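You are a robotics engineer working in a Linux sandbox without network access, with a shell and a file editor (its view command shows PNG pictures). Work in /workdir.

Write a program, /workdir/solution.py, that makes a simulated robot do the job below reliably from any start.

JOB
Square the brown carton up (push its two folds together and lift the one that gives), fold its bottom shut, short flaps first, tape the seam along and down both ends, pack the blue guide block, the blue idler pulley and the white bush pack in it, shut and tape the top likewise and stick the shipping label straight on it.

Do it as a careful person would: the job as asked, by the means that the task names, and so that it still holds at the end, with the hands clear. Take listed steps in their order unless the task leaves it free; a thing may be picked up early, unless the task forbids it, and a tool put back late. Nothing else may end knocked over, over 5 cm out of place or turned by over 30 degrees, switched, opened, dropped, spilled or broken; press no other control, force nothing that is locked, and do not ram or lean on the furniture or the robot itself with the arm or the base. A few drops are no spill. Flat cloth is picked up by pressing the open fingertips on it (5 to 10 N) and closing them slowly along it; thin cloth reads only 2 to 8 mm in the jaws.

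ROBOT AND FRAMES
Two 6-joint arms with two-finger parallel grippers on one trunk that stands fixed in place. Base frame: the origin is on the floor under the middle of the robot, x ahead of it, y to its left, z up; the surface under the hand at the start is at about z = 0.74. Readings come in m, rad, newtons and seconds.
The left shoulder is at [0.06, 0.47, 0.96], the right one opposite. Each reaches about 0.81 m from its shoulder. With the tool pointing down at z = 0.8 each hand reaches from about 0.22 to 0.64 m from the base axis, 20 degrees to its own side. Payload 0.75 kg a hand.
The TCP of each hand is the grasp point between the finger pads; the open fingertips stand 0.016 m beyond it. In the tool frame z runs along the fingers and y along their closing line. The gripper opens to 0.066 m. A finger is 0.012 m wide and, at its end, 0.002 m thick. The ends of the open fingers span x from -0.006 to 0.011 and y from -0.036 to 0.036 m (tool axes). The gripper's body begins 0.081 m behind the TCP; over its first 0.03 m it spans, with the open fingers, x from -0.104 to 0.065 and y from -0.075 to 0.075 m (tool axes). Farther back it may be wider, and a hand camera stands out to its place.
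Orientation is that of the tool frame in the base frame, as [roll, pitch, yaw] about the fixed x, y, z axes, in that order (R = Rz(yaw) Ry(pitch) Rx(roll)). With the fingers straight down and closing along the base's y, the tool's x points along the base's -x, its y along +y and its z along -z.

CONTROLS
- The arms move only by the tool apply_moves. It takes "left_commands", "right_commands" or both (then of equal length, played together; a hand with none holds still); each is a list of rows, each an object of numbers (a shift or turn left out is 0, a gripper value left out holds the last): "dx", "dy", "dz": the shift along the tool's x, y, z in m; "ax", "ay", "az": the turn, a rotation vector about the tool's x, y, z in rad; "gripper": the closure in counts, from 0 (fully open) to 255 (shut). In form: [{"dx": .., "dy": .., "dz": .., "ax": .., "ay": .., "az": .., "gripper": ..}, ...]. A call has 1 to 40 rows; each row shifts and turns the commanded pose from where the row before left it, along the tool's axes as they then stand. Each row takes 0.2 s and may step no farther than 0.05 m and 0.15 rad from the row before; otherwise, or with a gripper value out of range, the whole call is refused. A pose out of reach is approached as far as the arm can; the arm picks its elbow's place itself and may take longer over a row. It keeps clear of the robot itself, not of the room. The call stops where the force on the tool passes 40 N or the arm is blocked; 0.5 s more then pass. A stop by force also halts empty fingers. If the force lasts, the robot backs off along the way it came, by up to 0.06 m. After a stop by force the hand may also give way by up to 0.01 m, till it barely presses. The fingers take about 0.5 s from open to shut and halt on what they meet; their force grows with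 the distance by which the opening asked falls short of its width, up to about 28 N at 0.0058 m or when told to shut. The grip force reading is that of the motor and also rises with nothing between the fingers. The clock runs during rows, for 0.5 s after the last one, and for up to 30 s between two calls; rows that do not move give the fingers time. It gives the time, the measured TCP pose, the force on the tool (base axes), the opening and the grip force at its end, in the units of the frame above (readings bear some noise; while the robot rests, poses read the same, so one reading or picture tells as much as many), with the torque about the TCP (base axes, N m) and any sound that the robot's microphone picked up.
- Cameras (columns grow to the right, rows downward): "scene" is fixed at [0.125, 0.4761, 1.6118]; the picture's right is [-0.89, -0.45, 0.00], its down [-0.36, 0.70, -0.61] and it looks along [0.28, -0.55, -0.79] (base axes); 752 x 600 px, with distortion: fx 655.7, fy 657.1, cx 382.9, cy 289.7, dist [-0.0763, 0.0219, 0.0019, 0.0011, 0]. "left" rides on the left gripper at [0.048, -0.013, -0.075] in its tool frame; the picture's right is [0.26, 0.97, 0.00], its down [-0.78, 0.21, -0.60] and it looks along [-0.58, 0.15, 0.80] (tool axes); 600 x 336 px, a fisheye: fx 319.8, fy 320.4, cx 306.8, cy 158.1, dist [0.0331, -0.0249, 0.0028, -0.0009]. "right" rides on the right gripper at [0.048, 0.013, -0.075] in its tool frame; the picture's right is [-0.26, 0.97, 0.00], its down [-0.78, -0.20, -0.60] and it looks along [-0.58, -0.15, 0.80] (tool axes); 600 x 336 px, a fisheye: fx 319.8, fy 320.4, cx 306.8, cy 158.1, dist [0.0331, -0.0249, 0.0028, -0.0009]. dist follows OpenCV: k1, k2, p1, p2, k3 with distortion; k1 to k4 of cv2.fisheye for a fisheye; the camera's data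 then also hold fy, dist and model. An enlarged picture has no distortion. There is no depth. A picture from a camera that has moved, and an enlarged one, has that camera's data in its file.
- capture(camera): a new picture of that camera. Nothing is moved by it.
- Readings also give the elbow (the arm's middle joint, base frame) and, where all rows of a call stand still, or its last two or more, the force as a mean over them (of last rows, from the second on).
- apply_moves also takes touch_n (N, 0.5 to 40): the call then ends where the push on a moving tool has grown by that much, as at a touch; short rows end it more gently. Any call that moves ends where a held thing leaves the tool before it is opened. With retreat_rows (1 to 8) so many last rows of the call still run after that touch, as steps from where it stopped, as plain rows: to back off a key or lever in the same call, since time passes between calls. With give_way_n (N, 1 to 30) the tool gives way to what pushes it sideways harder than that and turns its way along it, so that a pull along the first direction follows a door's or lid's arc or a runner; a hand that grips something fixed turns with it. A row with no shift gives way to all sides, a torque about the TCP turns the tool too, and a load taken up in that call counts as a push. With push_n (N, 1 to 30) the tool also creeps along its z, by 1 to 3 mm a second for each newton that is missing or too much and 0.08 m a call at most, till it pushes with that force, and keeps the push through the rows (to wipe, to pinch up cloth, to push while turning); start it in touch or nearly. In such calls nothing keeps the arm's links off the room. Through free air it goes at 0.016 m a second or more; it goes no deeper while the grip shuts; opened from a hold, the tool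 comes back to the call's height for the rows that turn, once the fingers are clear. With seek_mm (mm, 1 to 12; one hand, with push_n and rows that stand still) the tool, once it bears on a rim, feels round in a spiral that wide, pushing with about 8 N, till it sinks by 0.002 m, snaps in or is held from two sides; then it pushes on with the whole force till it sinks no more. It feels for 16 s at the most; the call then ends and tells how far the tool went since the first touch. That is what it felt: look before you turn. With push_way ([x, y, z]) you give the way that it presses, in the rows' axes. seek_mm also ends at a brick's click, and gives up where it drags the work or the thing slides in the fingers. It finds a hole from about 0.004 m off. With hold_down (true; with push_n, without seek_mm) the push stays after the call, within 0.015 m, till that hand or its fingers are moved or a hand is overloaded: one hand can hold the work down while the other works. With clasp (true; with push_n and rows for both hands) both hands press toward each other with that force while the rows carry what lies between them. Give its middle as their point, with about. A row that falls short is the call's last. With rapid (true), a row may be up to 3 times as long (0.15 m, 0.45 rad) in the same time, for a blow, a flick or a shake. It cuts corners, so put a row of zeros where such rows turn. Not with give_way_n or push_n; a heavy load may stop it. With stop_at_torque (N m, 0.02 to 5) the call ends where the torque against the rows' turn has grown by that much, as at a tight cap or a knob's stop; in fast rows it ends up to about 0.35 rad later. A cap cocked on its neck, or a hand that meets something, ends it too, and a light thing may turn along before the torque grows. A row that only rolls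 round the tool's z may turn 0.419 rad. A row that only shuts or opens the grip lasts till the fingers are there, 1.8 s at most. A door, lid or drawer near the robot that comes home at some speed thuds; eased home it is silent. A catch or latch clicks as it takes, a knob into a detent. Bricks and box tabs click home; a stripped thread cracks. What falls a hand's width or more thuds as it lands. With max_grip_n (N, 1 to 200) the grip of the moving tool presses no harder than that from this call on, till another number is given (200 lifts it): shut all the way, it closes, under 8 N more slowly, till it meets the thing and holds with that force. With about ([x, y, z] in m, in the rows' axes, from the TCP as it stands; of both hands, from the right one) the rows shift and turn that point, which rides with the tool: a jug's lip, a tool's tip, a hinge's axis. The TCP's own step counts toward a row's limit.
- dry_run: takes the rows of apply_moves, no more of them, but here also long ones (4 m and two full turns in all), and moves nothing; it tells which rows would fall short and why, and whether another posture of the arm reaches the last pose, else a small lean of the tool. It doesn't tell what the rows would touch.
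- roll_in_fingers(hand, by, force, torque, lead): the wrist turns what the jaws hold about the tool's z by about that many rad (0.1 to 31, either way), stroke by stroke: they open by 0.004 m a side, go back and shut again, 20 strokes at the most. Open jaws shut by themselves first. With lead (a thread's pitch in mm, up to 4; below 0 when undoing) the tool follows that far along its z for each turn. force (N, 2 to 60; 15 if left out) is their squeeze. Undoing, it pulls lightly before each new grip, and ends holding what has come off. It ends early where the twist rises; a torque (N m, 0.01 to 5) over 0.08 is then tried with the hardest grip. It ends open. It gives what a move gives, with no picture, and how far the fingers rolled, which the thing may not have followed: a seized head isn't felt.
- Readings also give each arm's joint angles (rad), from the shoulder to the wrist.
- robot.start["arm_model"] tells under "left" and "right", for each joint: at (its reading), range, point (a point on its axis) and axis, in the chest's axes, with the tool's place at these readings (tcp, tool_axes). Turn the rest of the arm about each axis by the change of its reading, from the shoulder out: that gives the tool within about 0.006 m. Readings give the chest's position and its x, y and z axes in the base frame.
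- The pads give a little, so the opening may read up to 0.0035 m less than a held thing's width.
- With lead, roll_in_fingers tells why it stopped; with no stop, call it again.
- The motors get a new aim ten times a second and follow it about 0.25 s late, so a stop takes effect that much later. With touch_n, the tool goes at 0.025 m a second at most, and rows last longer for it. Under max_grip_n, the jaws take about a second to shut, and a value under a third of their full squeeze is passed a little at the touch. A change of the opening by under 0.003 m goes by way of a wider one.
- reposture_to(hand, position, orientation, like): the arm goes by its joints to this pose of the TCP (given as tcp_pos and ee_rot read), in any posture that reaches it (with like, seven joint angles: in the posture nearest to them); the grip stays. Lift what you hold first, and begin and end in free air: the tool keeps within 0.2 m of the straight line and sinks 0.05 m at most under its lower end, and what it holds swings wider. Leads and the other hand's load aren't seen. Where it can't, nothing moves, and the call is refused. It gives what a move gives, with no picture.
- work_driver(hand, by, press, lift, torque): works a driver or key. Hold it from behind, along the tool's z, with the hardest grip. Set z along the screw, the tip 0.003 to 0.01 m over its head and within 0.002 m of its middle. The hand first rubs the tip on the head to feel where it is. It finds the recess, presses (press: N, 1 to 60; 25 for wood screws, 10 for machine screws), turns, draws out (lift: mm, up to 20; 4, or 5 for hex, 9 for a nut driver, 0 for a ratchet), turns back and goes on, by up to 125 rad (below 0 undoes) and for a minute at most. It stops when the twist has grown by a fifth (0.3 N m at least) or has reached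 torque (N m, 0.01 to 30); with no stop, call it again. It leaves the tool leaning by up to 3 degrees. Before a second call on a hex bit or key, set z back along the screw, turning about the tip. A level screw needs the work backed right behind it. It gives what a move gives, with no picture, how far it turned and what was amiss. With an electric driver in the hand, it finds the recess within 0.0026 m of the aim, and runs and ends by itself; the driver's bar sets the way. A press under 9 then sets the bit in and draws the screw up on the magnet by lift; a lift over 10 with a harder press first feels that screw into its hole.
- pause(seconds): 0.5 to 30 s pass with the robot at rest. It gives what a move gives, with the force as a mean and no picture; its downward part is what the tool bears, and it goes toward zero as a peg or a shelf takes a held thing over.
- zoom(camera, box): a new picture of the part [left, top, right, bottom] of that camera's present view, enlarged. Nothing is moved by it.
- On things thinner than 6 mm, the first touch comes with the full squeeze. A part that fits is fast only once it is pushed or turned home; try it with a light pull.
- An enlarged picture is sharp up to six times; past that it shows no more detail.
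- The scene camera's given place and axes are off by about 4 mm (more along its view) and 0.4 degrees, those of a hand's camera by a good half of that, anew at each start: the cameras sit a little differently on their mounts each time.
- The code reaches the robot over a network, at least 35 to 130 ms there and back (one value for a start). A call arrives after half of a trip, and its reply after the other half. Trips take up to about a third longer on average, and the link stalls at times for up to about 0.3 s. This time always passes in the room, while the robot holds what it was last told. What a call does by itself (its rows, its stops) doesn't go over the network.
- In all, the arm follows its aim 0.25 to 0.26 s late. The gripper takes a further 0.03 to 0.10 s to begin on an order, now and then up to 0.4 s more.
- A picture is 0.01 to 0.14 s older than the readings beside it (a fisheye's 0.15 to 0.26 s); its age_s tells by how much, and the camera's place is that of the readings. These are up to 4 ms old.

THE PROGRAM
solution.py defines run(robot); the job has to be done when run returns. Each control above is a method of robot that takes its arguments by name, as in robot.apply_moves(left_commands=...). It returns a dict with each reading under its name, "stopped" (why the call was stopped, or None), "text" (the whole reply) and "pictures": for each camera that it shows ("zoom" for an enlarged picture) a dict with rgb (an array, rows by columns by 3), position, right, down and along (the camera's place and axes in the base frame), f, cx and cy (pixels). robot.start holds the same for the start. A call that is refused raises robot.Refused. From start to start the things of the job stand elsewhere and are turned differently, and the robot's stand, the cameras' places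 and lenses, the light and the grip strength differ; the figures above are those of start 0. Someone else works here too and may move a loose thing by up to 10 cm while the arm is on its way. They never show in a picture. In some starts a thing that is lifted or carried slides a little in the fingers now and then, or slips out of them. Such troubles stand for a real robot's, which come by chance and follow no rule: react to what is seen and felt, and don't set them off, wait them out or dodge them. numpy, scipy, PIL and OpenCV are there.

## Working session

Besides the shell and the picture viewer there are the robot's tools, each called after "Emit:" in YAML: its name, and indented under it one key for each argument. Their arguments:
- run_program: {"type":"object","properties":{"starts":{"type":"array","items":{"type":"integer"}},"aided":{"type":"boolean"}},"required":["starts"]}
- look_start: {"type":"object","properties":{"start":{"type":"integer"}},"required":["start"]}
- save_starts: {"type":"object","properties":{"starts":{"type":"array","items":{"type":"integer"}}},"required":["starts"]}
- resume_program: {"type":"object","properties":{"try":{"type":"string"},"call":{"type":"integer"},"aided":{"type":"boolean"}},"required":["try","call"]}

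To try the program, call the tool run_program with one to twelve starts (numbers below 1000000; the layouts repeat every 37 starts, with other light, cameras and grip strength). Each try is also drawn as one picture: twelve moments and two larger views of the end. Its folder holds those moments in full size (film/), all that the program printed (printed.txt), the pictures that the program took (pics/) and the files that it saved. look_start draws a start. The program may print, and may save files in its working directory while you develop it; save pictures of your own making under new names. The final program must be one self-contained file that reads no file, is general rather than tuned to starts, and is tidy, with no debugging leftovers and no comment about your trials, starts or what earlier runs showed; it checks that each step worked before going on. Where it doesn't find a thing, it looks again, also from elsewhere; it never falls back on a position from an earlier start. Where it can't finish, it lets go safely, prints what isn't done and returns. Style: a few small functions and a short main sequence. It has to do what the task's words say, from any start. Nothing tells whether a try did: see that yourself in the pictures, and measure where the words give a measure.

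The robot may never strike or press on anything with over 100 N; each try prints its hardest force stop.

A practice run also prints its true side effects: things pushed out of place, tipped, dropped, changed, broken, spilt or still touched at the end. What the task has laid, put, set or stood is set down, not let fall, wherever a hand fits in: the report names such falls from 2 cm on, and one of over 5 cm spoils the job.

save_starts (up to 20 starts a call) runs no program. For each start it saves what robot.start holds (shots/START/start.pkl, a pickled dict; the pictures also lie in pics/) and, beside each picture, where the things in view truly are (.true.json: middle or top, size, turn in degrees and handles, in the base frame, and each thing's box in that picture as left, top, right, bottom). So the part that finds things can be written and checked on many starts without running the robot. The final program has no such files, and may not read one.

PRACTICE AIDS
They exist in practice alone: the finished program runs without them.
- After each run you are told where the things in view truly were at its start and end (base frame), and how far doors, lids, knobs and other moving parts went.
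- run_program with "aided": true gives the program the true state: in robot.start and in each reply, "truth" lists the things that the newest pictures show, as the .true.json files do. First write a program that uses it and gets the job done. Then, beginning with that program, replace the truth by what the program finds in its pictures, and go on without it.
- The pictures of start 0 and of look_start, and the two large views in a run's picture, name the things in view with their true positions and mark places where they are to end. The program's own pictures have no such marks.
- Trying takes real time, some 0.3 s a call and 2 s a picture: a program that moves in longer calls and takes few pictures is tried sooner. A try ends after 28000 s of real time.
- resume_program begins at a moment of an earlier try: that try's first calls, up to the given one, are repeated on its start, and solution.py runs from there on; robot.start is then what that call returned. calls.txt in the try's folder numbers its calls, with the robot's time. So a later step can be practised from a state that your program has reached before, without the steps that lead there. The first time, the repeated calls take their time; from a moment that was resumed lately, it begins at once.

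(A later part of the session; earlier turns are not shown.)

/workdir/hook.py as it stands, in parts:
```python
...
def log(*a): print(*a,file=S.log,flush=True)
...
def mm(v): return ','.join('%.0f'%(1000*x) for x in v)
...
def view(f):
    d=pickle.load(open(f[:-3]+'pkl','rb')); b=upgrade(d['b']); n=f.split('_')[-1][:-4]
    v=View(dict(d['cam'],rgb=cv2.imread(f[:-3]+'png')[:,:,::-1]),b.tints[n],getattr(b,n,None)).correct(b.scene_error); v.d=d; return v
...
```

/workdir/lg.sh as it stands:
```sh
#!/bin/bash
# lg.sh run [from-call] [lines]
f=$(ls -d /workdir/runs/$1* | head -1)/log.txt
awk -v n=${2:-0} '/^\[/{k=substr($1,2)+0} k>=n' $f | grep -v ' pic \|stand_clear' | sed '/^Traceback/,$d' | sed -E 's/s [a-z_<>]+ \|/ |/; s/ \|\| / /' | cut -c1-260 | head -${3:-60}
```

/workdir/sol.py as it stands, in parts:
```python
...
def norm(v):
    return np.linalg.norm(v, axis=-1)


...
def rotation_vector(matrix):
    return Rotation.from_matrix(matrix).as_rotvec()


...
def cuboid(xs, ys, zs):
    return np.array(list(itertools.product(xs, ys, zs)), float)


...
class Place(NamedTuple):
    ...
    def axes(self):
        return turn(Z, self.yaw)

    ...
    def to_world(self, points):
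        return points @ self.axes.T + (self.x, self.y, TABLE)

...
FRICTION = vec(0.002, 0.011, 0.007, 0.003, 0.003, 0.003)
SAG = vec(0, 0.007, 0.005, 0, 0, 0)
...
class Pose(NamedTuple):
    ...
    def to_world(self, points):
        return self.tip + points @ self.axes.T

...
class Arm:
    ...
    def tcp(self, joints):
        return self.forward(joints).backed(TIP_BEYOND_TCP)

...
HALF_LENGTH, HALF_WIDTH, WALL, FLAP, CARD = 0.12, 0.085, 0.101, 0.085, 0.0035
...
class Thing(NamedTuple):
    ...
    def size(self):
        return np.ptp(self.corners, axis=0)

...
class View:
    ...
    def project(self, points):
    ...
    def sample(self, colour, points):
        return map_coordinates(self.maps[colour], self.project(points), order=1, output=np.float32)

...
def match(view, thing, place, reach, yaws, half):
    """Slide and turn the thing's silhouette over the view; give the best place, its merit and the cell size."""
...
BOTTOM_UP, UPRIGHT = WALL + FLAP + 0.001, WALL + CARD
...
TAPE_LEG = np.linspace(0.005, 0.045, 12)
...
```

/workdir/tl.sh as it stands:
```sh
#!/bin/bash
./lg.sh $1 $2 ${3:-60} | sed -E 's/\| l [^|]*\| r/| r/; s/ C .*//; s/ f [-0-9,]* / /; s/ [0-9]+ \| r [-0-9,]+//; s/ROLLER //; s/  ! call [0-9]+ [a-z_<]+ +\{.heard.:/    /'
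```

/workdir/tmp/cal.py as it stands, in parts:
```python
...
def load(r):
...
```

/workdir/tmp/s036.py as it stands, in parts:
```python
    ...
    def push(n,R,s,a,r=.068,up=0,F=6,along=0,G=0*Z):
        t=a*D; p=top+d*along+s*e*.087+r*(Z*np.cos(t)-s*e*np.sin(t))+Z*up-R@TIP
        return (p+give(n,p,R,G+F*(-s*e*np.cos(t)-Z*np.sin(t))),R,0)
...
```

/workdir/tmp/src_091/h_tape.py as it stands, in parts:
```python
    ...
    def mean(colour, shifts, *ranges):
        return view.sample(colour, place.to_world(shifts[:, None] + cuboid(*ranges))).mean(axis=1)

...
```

View /workdir/tmp/a.png

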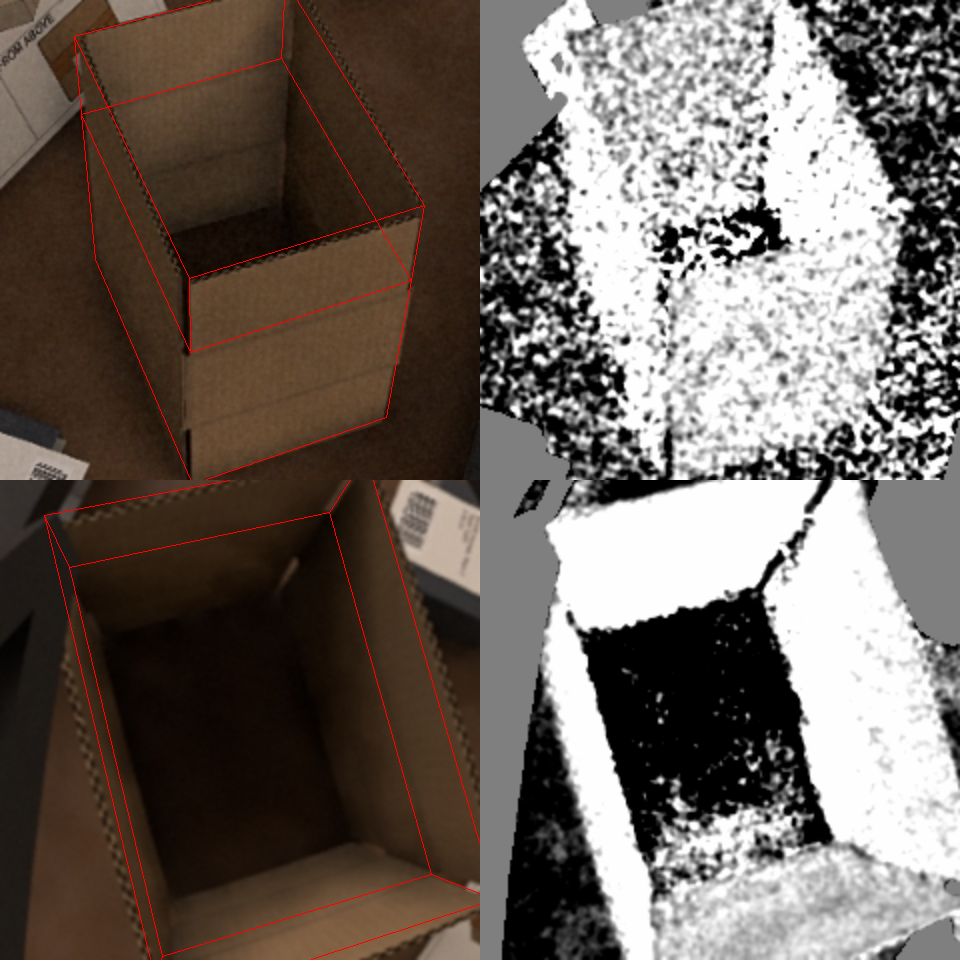

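```bash
cd /workdir; cat > tmp/tp3.py <<'E'
import sys; sys.path.insert(0,'/workdir')
from hook import *
ims=[]
for f in sys.argv[1:]:
    v=view(f); b=v.d['b']; place=b.places['carton']; top=BOTTOM_UP if b.carton.size[2]>.18 else UPRIGHT; end=v.arm.side*(HALF_LENGTH+CARD)
    im=v.picture['rgb'][:,:,::-1].copy()
    for al,h in ((np.linspace(end/3,end,16),[top]),([end],top-TAPE_LEG)):
        P=place.to_world(cuboid((-.012,.012,-.05,.05),al,h))
        for t in 'warm','light':
            x=v.sample(t,P).reshape(2,2,-1); print(f[-14:],t,(x[0].max(0)-x[1].max(0)).round(2))
        for r,c in v.project(P).T: cv2.circle(im,(int(c),int(r)),1,(0,255,0),-1)
    ims.append(im)
cv2.imwrite('tmp/a.png',np.vstack([np.hstack(ims[i:i+2]) for i in range(0,len(ims),2)]))
E
python3 tmp/tp3.py runs/095_start6/my/{240,486,527,707}_left.pkl
```

```text
y/240_left.pkl warm [0.49 0.51 0.5  0.5  0.52 0.52 0.52 0.52 0.51 0.52 0.51 0.53 0.55 0.57 0.6  0.93]
y/240_left.pkl light [-0.03 -0.07 -0.07 -0.09 -0.12 -0.1  -0.12 -0.13 -0.13 -0.16 -0.16 -0.15 -0.16 -0.08  0.18  0.01]
y/240_left.pkl warm [1.02 1.03 1.03 1.02 1.   1.   0.98 0.98 0.99 0.97 0.98 0.97]
y/240_left.pkl light [-0.16 -0.22 -0.21 -0.21 -0.23 -0.21 -0.22 -0.23 -0.23 -0.22 -0.2  -0.17]
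y/486_left.pkl warm [0.49 0.49 0.49 0.49 0.51 0.49 0.49 0.5  0.5  0.49 0.52 0.51 0.53 0.57 0.56 0.21]
y/486_left.pkl light [-0.02 -0.02  0.   -0.02 -0.06 -0.15 -0.19 -0.21 -0.22 -0.19 -0.22 -0.23 -0.19 -0.18  0.36  0.09]
y/486_left.pkl warm [-0.    0.01  0.    0.01  0.    0.    0.01  0.01  0.    0.    0.05  0.66]
y/486_left.pkl light [-0.07 -0.02 -0.06 -0.06 -0.06 -0.04 -0.06 -0.07 -0.06 -0.05 -0.04 -0.16]
y/527_left.pkl warm [0.46 0.48 0.5  0.5  0.48 0.48 0.49 0.51 0.5  0.49 0.49 0.51 0.51 0.55 0.55 0.43]
y/527_left.pkl light [-0.01  0.01  0.   -0.02 -0.01 -0.03 -0.11 -0.2  -0.2  -0.19 -0.21 -0.24 -0.19 -0.17 -0.02  0.11]
y/527_left.pkl warm [-0.02 -0.01 -0.   -0.01  0.    0.    0.   -0.    0.    0.   -0.    0.25]
y/527_left.pkl light [-0.03 -0.01 -0.03 -0.04 -0.04 -0.03 -0.02 -0.03 -0.04 -0.05 -0.02 -0.08]
y/707_left.pkl warm [0.48 0.49 0.5  0.48 0.48 0.48 0.48 0.5  0.49 0.51 0.52 0.51 0.54 0.58 0.53 0.47]
y/707_left.pkl light [-0.01 -0.01 -0.02 -0.04 -0.06 -0.09 -0.2  -0.23 -0.23 -0.21 -0.25 -0.23 -0.2  -0.18 -0.1   0.17]
y/707_left.pkl warm [-0.02 -0.    0.    0.01 -0.    0.    0.    0.    0.01 -0.    0.    0.15]
y/707_left.pkl light [-0.03 -0.02 -0.04 -0.08 -0.07 -0.06 -0.05 -0.05 -0.06 -0.05 -0.05 -0.06]
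```

View /workdir/tmp/a.png

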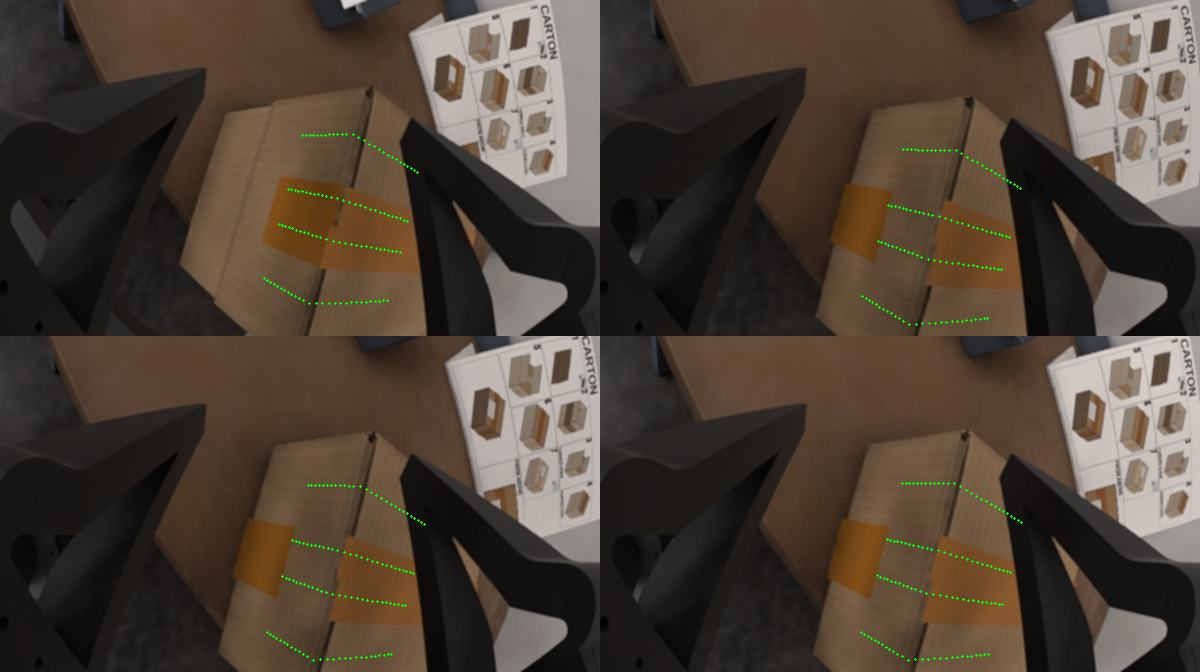

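```bash
cd /workdir; ./lg.sh 095_start6 461 22; echo; ./lg.sh 095_start6 505 14; echo 29; grep -n "===== 10" -A200 runs/095_start29/log.txt | grep "follows\|bear\|heard" | cut -c1-200 | tail -12; echo bottom6;  grep -n "===== 6" -A70 runs/095_start6/log.txt | grep "follows\|bear\|heard" | cut -c1-200 | tail -9
```

```text
[461] 1063 | l 365,-103,850 e 8,4,-1 f -3,5,22 o65 | r 599,-359,941 e -3,21,-3 f 6,-1,-6 o22 
  ! call 462 follows<roll_tape  {'heard': 'rip'}
[462] 1066 | l 365,-103,850 e 8,4,-1 f -2,4,22 o65 | r 516,-268,1020 e -1,2,-1 f 4,2,3 o22 
[463] 1067 | l 365,-103,850 e 8,4,-1 f -1,5,21 o65 | r 517,-269,1020 e 0,2,-2 f 3,0,4 o22 
  ! call 464 follows<roll_tape  {'heard': 'rip'}
[464] 1069 | l 365,-103,850 e 8,3,-1 f -4,6,22 o65 | r 462,-199,1027 e -0,1,-2 f 4,2,2 o22 
[465] 1076 | l 447,-106,851 e 8,1,0 f 2,-2,19 o0 | r 462,-199,1027 e -1,1,-2 f 3,1,0 o22 
[466] 1077 | l 447,-106,851 e 8,1,0 f 2,-1,19 o0 | r 462,-199,1027 e -1,1,-2 f 3,1,1 o22 
  ! call 467 follows<roll_tape  {'heard': 'rip, rip, rip'}
[467] 1080 | l 448,-105,850 e 8,1,-0 f 1,-1,21 o0 | r 345,-49,1023 e -3,2,-9 f -2,-3,-5 o22 
[468] 1084 | l 448,-106,851 e 8,1,1 f 1,-2,20 o0 | r 268,61,968 e 2,5,16 f -4,-0,0 o22 
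[469] 1085 | l 448,-106,851 e 9,1,1 f 2,-0,21 o0 | r 268,63,967 e 2,6,15 f -3,-2,-1 o22 
  ! call 470 follows<roll_tape  {'heard': 'snap'}
[470] 1089 | l 447,-105,850 e 8,2,-0 f 2,-1,21 o0 | r 278,45,1029 e -2,6,11 f 1,7,-4 o22 
[471] 1092 | l 447,-105,850 e 8,2,-0 f 1,-0,21 o0 | r 328,-29,1098 e -0,5,11 f 3,4,-4 o22 
[472] 1093 | l 448,-106,931 e 9,1,-9 f 2,-2,-2 o0 | r 328,-28,1098 e -1,5,11 f 1,5,-4 o22 
[474] 1102 | r 553,-325,1093 e -1,1,6 f -4,-1,-6 o22 
[475] 1110 | r 450,-626,798 e -0,11,-7 f 1,-1,-3 o22 
[476] 1113 | r 457,-628,748 e 7,9,3 f -6,3,15 o22 
[477] 1116 | r 452,-627,860 e 2,10,-5 f 0,0,-2 o50 
[478] 1120 | r 431,-559,979 e 0,5,-2 f -2,2,-1 o66 
    see tape gun53/0 522,-606 y2.5 m0.76 

[505] 1184 | l 367,-103,850 e 10,4,-1 f -4,7,24 o66 | r 458,-201,1030 e -1,1,-1 f 2,2,2 o22 
[506] 1190 | l 448,-103,851 e 9,3,0 f -0,2,18 o0 | r 457,-201,1031 e -2,1,-1 f 4,1,2 o22 
[507] 1191 | l 448,-103,851 e 9,3,1 f 0,1,21 o0 | r 457,-201,1031 e -2,1,-1 f 2,0,2 o22 
  ! call 508 follows<roll_tape  {'heard': 'rip, rip, rip'}
[508] 1194 | l 447,-104,851 e 8,2,1 f -0,1,20 o0 | r 339,-53,1028 e -4,1,-6 f -2,-4,-5 o22 
[509] 1198 | l 447,-104,851 e 8,2,1 f -0,1,20 o0 | r 268,57,968 e 9,3,15 f -3,-4,-1 o22 
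[510] 1199 | l 447,-104,851 e 8,2,1 f 0,-0,21 o0 | r 266,57,967 e 7,3,13 f -5,12,-0 o22 
  ! call 511 follows<roll_tape  {'heard': 'snap'}
[511] 1204 | l 447,-105,852 e 9,2,1 f -0,1,20 o0 | r 275,38,1032 e 1,3,11 f 0,6,-3 o22 
[512] 1206 | l 447,-105,852 e 9,2,1 f -1,1,20 o0 | r 329,-33,1100 e 2,1,13 f 2,6,-2 o22 
[513] 1207 | l 448,-104,932 e 9,2,-8 f 4,-5,-1 o0 | r 329,-33,1099 e 2,1,12 f 2,4,-2 o22 
[515] 1216 | r 558,-327,1093 e 3,-2,5 f -6,-0,-6 o22 
[516] 1225 | r 450,-624,797 e 0,13,-8 f 0,0,-3 o22 
[517] 1227 | r 456,-627,748 e 6,10,3 f -6,2,13 o22 
29
486-[442] 1013s follows<roll_tape | l 366,-101,850 e 9,4,-1 f -1,3,18 o66 | r 505,-279,1016 e -0,-2,1 f 3,-0,2 o22 || 
487-[443] 1014s bear<roll_tape | l 366,-101,850 e 9,4,-1 f -1,4,20 o66 | r 506,-279,1016 e -0,-2,0 f 2,2,-0 o22 || 
488-  ! call 444 follows<roll_tape  {'heard': 'rip'}
489-[444] 1016s follows<roll_tape | l 366,-101,850 e 9,4,-1 f -1,5,19 o66 | r 452,-209,1022 e -1,-3,-0 f 3,2,1 o22 || 
491-[446] 1023s bear<roll_tape | l 448,-104,851 e 9,3,0 f -0,1,18 o0 | r 452,-210,1023 e -2,-3,0 f 2,1,0 o22 || 
492-  ! call 447 follows<roll_tape  {'heard': 'rip, rip, rip'}
493-[447] 1026s follows<roll_tape | l 448,-104,851 e 9,3,1 f 1,-0,17 o0 | r 344,-59,1025 e 2,-3,0 f -0,-4,1 o22 || 
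494-  ! call 448 follows<roll_tape  {'heard': 'rip'}
495-[448] 1030s follows<roll_tape | l 448,-104,851 e 9,3,1 f 1,-0,18 o0 | r 269,49,952 e 5,-0,4 f -4,-2,-3 o23 || 
496-[449] 1031s bear<roll_tape | l 448,-104,851 e 9,3,1 f -0,1,17 o0 | r 269,49,949 e 5,-1,0 f -5,9,-6 o23 || 
497-  ! call 450 follows<roll_tape  {'heard': 'rip, snap, rip, snap'}
498-[450] 1036s follows<roll_tape | l 449,-104,852 e 10,2,1 f -1,0,18 o0 | r 279,34,1015 e 4,-1,3 f 2,6,-3 o22 || 
bottom6
247-[217] 497s follows<roll_tape | l 338,-104,935 e -4,-2,2 f -2,3,18 o66 | r 453,-189,1116 e -0,-1,1 f 3,1,7 o22 || 
249-[219] 504s bear<roll_tape | l 422,-102,935 e -2,-5,2 f 3,-2,18 o0 | r 453,-189,1116 e -0,-1,1 f 1,0,4 o22 || 
250-  ! call 220 follows<roll_tape  {'heard': 'rip, rip, rip'}
251-[220] 507s follows<roll_tape | l 422,-102,935 e -2,-5,2 f 2,-3,18 o0 | r 329,-41,1111 e -2,4,-6 f -0,-1,-6 o22 || 
252-  ! call 221 follows<roll_tape  {'heard': 'rip'}
253-[221] 511s follows<roll_tape | l 422,-102,935 e -1,-5,2 f 2,-2,18 o0 | r 244,61,1036 e 2,1,0 f -3,-1,-4 o23 || 
254-[222] 512s bear<roll_tape | l 422,-102,935 e -1,-5,2 f 1,-2,19 o0 | r 244,61,1037 e 2,1,1 f -3,1,-3 o22 || 
255-  ! call 223 follows<roll_tape  {'heard': 'rip, snap'}
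256-[223] 516s follows<roll_tape | l 422,-102,935 e -2,-5,2 f 2,-2,19 o0 | r 255,44,1103 e -2,3,-1 f 1,6,-2 o22 || 
```

```bash
cd /workdir; ./lg.sh 095_start6 300 42 | cut -c1-220
```

```text
[303] 697 | l 284,224,1041 e 4,-0,7 f -4,1,-2 o66 
    see idler pulley26/0 340,205 y-165.5 m0.89 
    see idler pulley54/90 339,206 y22.5 m0.42 
[306] 702 | l 298,225,992 e 3,-1,9 f 3,-3,1 o66 
    see idler pulley26/0 340,204 y-24.0 m0.94 
    see idler pulley54/90 341,204 y-112.0 m0.54 
[309] 707 | l 345,204,887 e 5,-0,9 f -1,1,1 o66 
[310] 708 | l 364,199,808 e 24,-5,25 f -1,5,18 o66 
[311] 709 | l 364,194,805 e 24,-10,22 f 2,3,32 o66 
  ! call 312 settle<pick stopped in row 1 (left hand): the force on the tool passed its limit at 42 N (the readings are from after the stop); the commanded pose is now the measured one {}
[312] 710 | l 357,187,802 e 0,0,0 f -1,0,2 o66 
  ! call 313 pick<pack stopped in row 5 (left hand): the force on the tool passed its limit at 40 N (the readings are from after the stop); the commanded pose is now the measured one {}
[313] 712 | l 389,193,798 e 0,0,0 f 2,-1,1 o66 
[314] 713 | l 340,200,869 e -1,-4,1 f -0,0,-2 o66 
[318] 720 | l 277,220,1036 e -3,0,2 f -2,2,-2 o66 
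    see idler pulley26/0 339,205 y-44.5 m0.89 
    see idler pulley54/90 339,206 y-137.0 m0.42 
[321] 725 | l 291,225,986 e -2,-1,3 f 2,-3,2 o66 
    see idler pulley26/0 341,204 y38.5 m0.95 
    see idler pulley54/90 340,205 y-102.5 m0.55 
[324] 730 | l 340,204,880 e -1,-1,2 f -1,-0,1 o66 
[325] 731 | l 362,200,807 e 22,-4,24 f -1,7,24 o66 
[326] 732 | l 363,194,803 e 23,-10,20 f 5,2,37 o66 
  ! call 327 settle<pick stopped in row 1 (left hand): the force on the tool passed its limit at 48 N (the readings are from after the stop); the commanded pose is now the measured one {}
[327] 733 | l 358,191,804 e 0,0,0 f -2,2,0 o66 
  ! call 328 pick<pack stopped in row 5 (left hand): the force on the tool passed its limit at 40 N (the readings are from after the stop); the commanded pose is now the measured one {}
[328] 734 | l 390,194,798 e 0,0,0 f 2,1,2 o66 
[329] 736 | l 338,202,871 e -3,-2,3 f -1,1,-2 o66 
[333] 743 | l 277,221,1037 e -2,1,3 f -4,1,-1 o66 
    see idler pulley26/0 340,205 y117.5 m0.89 
    see idler pulley54/90 340,205 y36.0 m0.42 
[336] 748 | l 299,238,986 e -3,-1,3 f 3,-3,1 o66 
    see idler pulley26/0 340,205 y-122.0 m0.94 
    see idler pulley54/90 340,205 y52.0 m0.54 
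[339] 753 | l 338,204,880 e -2,-1,2 f 0,0,1 o66 
[340] 754 | l 357,197,808 e 17,-8,25 f 1,6,24 o66 
[341] 755 | l 356,191,804 e 16,-14,21 f 6,-0,36 o66 
  ! call 342 settle<pick stopped in row 1 (left hand): the force on the tool passed its limit at 44 N (the readings are from after the stop); the commanded pose is now the measured one {}
[342] 756 | l 347,188,803 e 0,0,0 f -4,2,-0 o66 
[343] 758 | l 391,193,795 e 51,-12,47 f 3,8,39 o66 
  ! call 344 pick<pack stopped in row 2 (left hand): the force on the tool passed its limit at 41 N (the readings are from after the stop); the commanded pose is now the measured one {}
[344] 758 | l 390,190,799 e 0,0,0 f -2,0,2 o66 
```

```bash
cd /workdir; grep "FLIP right\|stopped\| | r .*o66" runs/095_start6/log.txt | sed -E 's/\| l [^|]*//; s/ f .*//' | cut -c1-90 | awk 'NR>18' | head -75 | paste - - | cut -c1-190; grep -n "" runs/095_start6/calls.txt | sed -n '311,314p' | cut -c1-400
```

```text
[196] 441s stand_clear<views_of | r -11,-206,1051 e -1,3,1	[199] 451s look_closely<find_gun | r 433,-569,979 e -2,2,-2
[232] 548s look_closely<find_gun | r 429,-562,980 e -1,2,-1	[235] 553s stand_clear<views_of | r 264,-642,1049 e -3,1,-1
[242] 570s view_of_end<is_taped | r 433,-369,970 e -1,5,4	[245] 577s stand_clear<view_of_end | r -11,-206,1050 e -1,3,-0
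[258] 619s stand_clear<views_of | r 264,-642,1050 e -3,1,0	  ! call 312 settle<pick stopped in row 1 (left hand): the force on the tool passed its li
  ! call 313 pick<pack stopped in row 5 (left hand): the force on the tool passed its limi	  ! call 327 settle<pick stopped in row 1 (left hand): the force on the tool passed its li
  ! call 328 pick<pack stopped in row 5 (left hand): the force on the tool passed its limi	  ! call 342 settle<pick stopped in row 1 (left hand): the force on the tool passed its li
  ! call 344 pick<pack stopped in row 2 (left hand): the force on the tool passed its limi	[407] 887s stand_clear<views_of | r 267,-643,1054 e 0,0,4
[410] 892s look_closely<measured | r 362,-152,1074 e 3,-0,-3	[419] 944s stand_clear<views_of | r 268,-643,1054 e 1,0,4
    FLIP right reposture<<genexpr>	[429] 974s stand_clear<views_of | r 174,-50,1154 e 184,159,104
    FLIP right reposture<<genexpr>	[431] 979s stand_clear<views_of | r -9,-207,1057 e 1,2,7
    FLIP right reposture<<genexpr>	[442] 1011s stand_clear<views_of | r 195,-9,1165 e 204,200,115
    FLIP right reposture<<genexpr>	[444] 1015s stand_clear<views_of | r -8,-208,1056 e 2,1,6
[447] 1025s look_closely<find_gun | r 436,-566,980 e 1,2,-1	[478] 1120s look_closely<find_gun | r 431,-559,979 e 0,5,-2
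[481] 1125s stand_clear<views_of | r 266,-641,1047 e -0,3,-3	[488] 1140s look_closely<find_gun | r 433,-557,978 e 1,6,-3
[519] 1235s look_closely<find_gun | r 430,-560,979 e -0,4,-2	[522] 1240s stand_clear<views_of | r 269,-641,1047 e 2,3,-3
[529] 1254s look_closely<find_gun | r 436,-557,978 e -0,6,-3	[560] 1348s look_closely<find_gun | r 430,-558,979 e -0,6,-2
[563] 1354s stand_clear<views_of | r 266,-641,1049 e -1,3,-1	[571] 1378s stand_clear<views_of | r 266,-640,1047 e -1,4,-3
[578] 1392s look_closely<find_gun | r 431,-554,979 e -3,7,-2	[609] 1486s look_closely<find_gun | r 429,-557,978 e -2,7,-3
[612] 1491s stand_clear<views_of | r 266,-640,1049 e -1,3,-1	[619] 1506s look_closely<find_gun | r 431,-554,980 e -1,7,-1
[650] 1600s look_closely<find_gun | r 430,-557,980 e -0,7,-1	[653] 1605s stand_clear<views_of | r 266,-638,1049 e -0,5,-1
[660] 1619s look_closely<find_gun | r 437,-555,978 e -0,6,-3	[691] 1714s look_closely<find_gun | r 428,-556,981 e -2,8,0
[694] 1719s stand_clear<views_of | r 268,-638,1050 e 1,6,0	[702] 1744s stand_clear<views_of | r 267,-638,1050 e -0,5,0
311:311 708.6 s apply_moves
312:312 709.8 s apply_moves
313:313 711.6 s apply_moves
314:314 712.8 s apply_moves
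```

```bash
cd /workdir; cat > tmp/dr.py <<'E'
import sys; sys.path.insert(0,'/workdir')
from hook import *
import glob
for r in sys.argv[1:]:
  for side in 'left','right':
    seg=[];last=None;o=[];ev='start'
    def flush():
        if seg: o.append(f'{ev} n{len(seg)} {mm(np.mean(seg,0))}~{np.std(seg,0).max()*1000:.0f}')
    for l in open(f'runs/{r}/log.txt'):
        e='F' if 'FLIP '+side in l else 'S' if 'stopped' in l else 'R' if 'out of reach' in l else ''
        if e:
            if seg: flush(); seg=[]; ev=''
            ev+=e
        m=re.match(r'\[(\d+)\] pic (\w+)',l)
        if m:
            a=getattr(pickle.load(open(f'runs/{r}/my/{int(m[1]):03d}_{m[2]}.pkl','rb'))['b'],side)
            if a.aim.push.any() or not a.drag.any() or last is not None and norm(a.read_tcp-last)<.01: continue
            last=a.read_tcp; ex=a.tcp(a.read_joints-SAG+FRICTION*a.drag)
            seg.append(rotation_vector(ex.axes@a.sent_axes.T))
    flush(); print(r,side,' | '.join(o))
E
python3 tmp/dr.py 095_start{3,6,29} 094_start{4,29}; sed -n '/^\[427\]/,/^\[431\]/p' runs/095_start6/log.txt | cut -c1-400
```

```text
095_start3 left start n12 -7,-7,1~9 | FF n1 -2,-12,-2~0 | FF n2 -19,1,-7~2
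095_start3 right start n26 10,-6,-2~6
095_start6 left start n12 -7,-8,1~8 | FF n1 5,-16,0~0 | FF n4 -20,4,-5~6 | FF n11 -11,-25,6~5 | SS n3 -7,-10,-10~4 | SS n3 -2,-9,-17~5 | SS n27 -0,-6,10~6
095_start6 right start n20 11,-7,-0~6 | SSSSSS n2 -12,-3,0~4 | FF n1 23,-16,-8~0 | FF n12 36,-0,3~5
095_start29 left start n16 -11,-9,-1~8 | FF n1 -2,-30,-8~0 | FF n5 -19,5,-6~6 | FF n21 -3,-20,5~5
095_start29 right start n23 4,-10,2~5 | FFFF n4 15,-21,-2~5
094_start4 left start n9 -3,-12,-3~6 | FF n1 2,-15,-8~0 | FF n4 -18,5,-2~5 | FF n38 -3,-25,2~6
094_start4 right start n22 15,-4,-0~5 | FF n1 17,-4,-4~0 | FF n21 28,1,6~3
094_start29 left start n15 -13,-5,-3~7 | FF n1 -3,-29,-2~0 | FF n5 -23,4,0~6 | FF n13 -4,-26,7~5
094_start29 right start n19 5,-9,1~5
```

```bash
cd /workdir; grep -B1 -A1 FLIP runs/095_start6/log.txt | cut -c1-170 | tail -24; grep -n "reposture" runs/095_start6/calls.txt | head -3; python3 - <<'E'
import pickle,sys
sys.path.insert(0,'.')
from hook import *
for s in 0,3,6,29:
    d=pickle.load(open(f'shots/{s}/start.pkl','rb')); print(d['left_ee_rot'],d['right_ee_rot'],d['left_tcp_pos'],d['right_tcp_pos'])
E
```

```text
--
[249] 586s carry<turn_over | l 82,-20,1030 e -195,2,40 f 0,0,1 o60 | r 502,-291,992 e -1,1,2 f -5,0,0 o0 || 
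    FLIP left reposture<<genexpr>
[251] 590s carry<turn_over | l 275,-24,988 e -1,-2,-2 f 0,-0,2 o60 || 
--
[258] 619s stand_clear<views_of | l 518,232,1127 e 205,-146,77 f 2,-0,-1 o66 | r 264,-642,1050 e -3,1,0 f -0,0,-1 o66 || 
    FLIP left reposture<<genexpr>
[260] 625s stand_clear<views_of | l 313,377,1055 e -1,-1,5 f -2,0,-2 o66 || 
--
[422] 951s fold_pair<fold_long | l 491,-90,961 e 8,5,-6 f -6,5,-1 o0 | r 457,-448,1034 e 152,-214,67 f 3,0,0 o0 || 
    FLIP right reposture<<genexpr>
[424] 956s fold_pair<fold_long | r 306,-237,970 e 1,-3,4 f 3,2,-1 o0 || 
--
[429] 974s stand_clear<views_of | l 313,379,1049 e -1,1,-1 f 3,0,1 o66 | r 174,-50,1154 e 184,159,104 f -1,-2,-0 o66 || 
    FLIP right reposture<<genexpr>
[431] 979s stand_clear<views_of | r -9,-207,1057 e 1,2,7 f 1,-1,-2 o66 || 
--
[434] 986s fold_pair<fold_long | l 493,-92,959 e 4,1,-8 f -2,3,0 o0 | r 159,-77,1055 e -151,155,88 f -0,4,-0 o0 || 
    FLIP right reposture<<genexpr>
[436] 990s fold_pair<fold_long | r 312,-231,968 e 1,0,1 f 1,3,-0 o0 || 
--
[442] 1011s stand_clear<views_of | l 314,380,1049 e 1,2,-1 f 3,-1,1 o66 | r 195,-9,1165 e 204,200,115 f 0,0,-2 o66 || 
    FLIP right reposture<<genexpr>
[444] 1015s stand_clear<views_of | r -8,-208,1056 e 2,1,6 f 1,-3,-2 o66 || 
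138:138 248.1 s reposture_to
150:150 283.6 s reposture_to
159:159 302.9 s reposture_to
[3.135, -0.014, 3.14] [-3.131, -0.011, -3.138] [0.4322, 0.2739, 0.9945] [0.3297, -0.1236, 0.9957]
[3.128, -0.01, 3.136] [-3.133, -0.011, -3.138] [0.3403, 0.0901, 0.9891] [0.341, -0.2412, 1.0071]
[3.128, -0.011, 3.138] [-3.129, -0.009, -3.138] [0.3395, 0.0944, 0.9946] [0.3193, -0.1506, 1.0149]
[3.126, -0.011, 3.136] [-3.136, -0.012, -3.14] [0.349, 0.0464, 1.0057] [0.4139, -0.3608, 1.0765]
```

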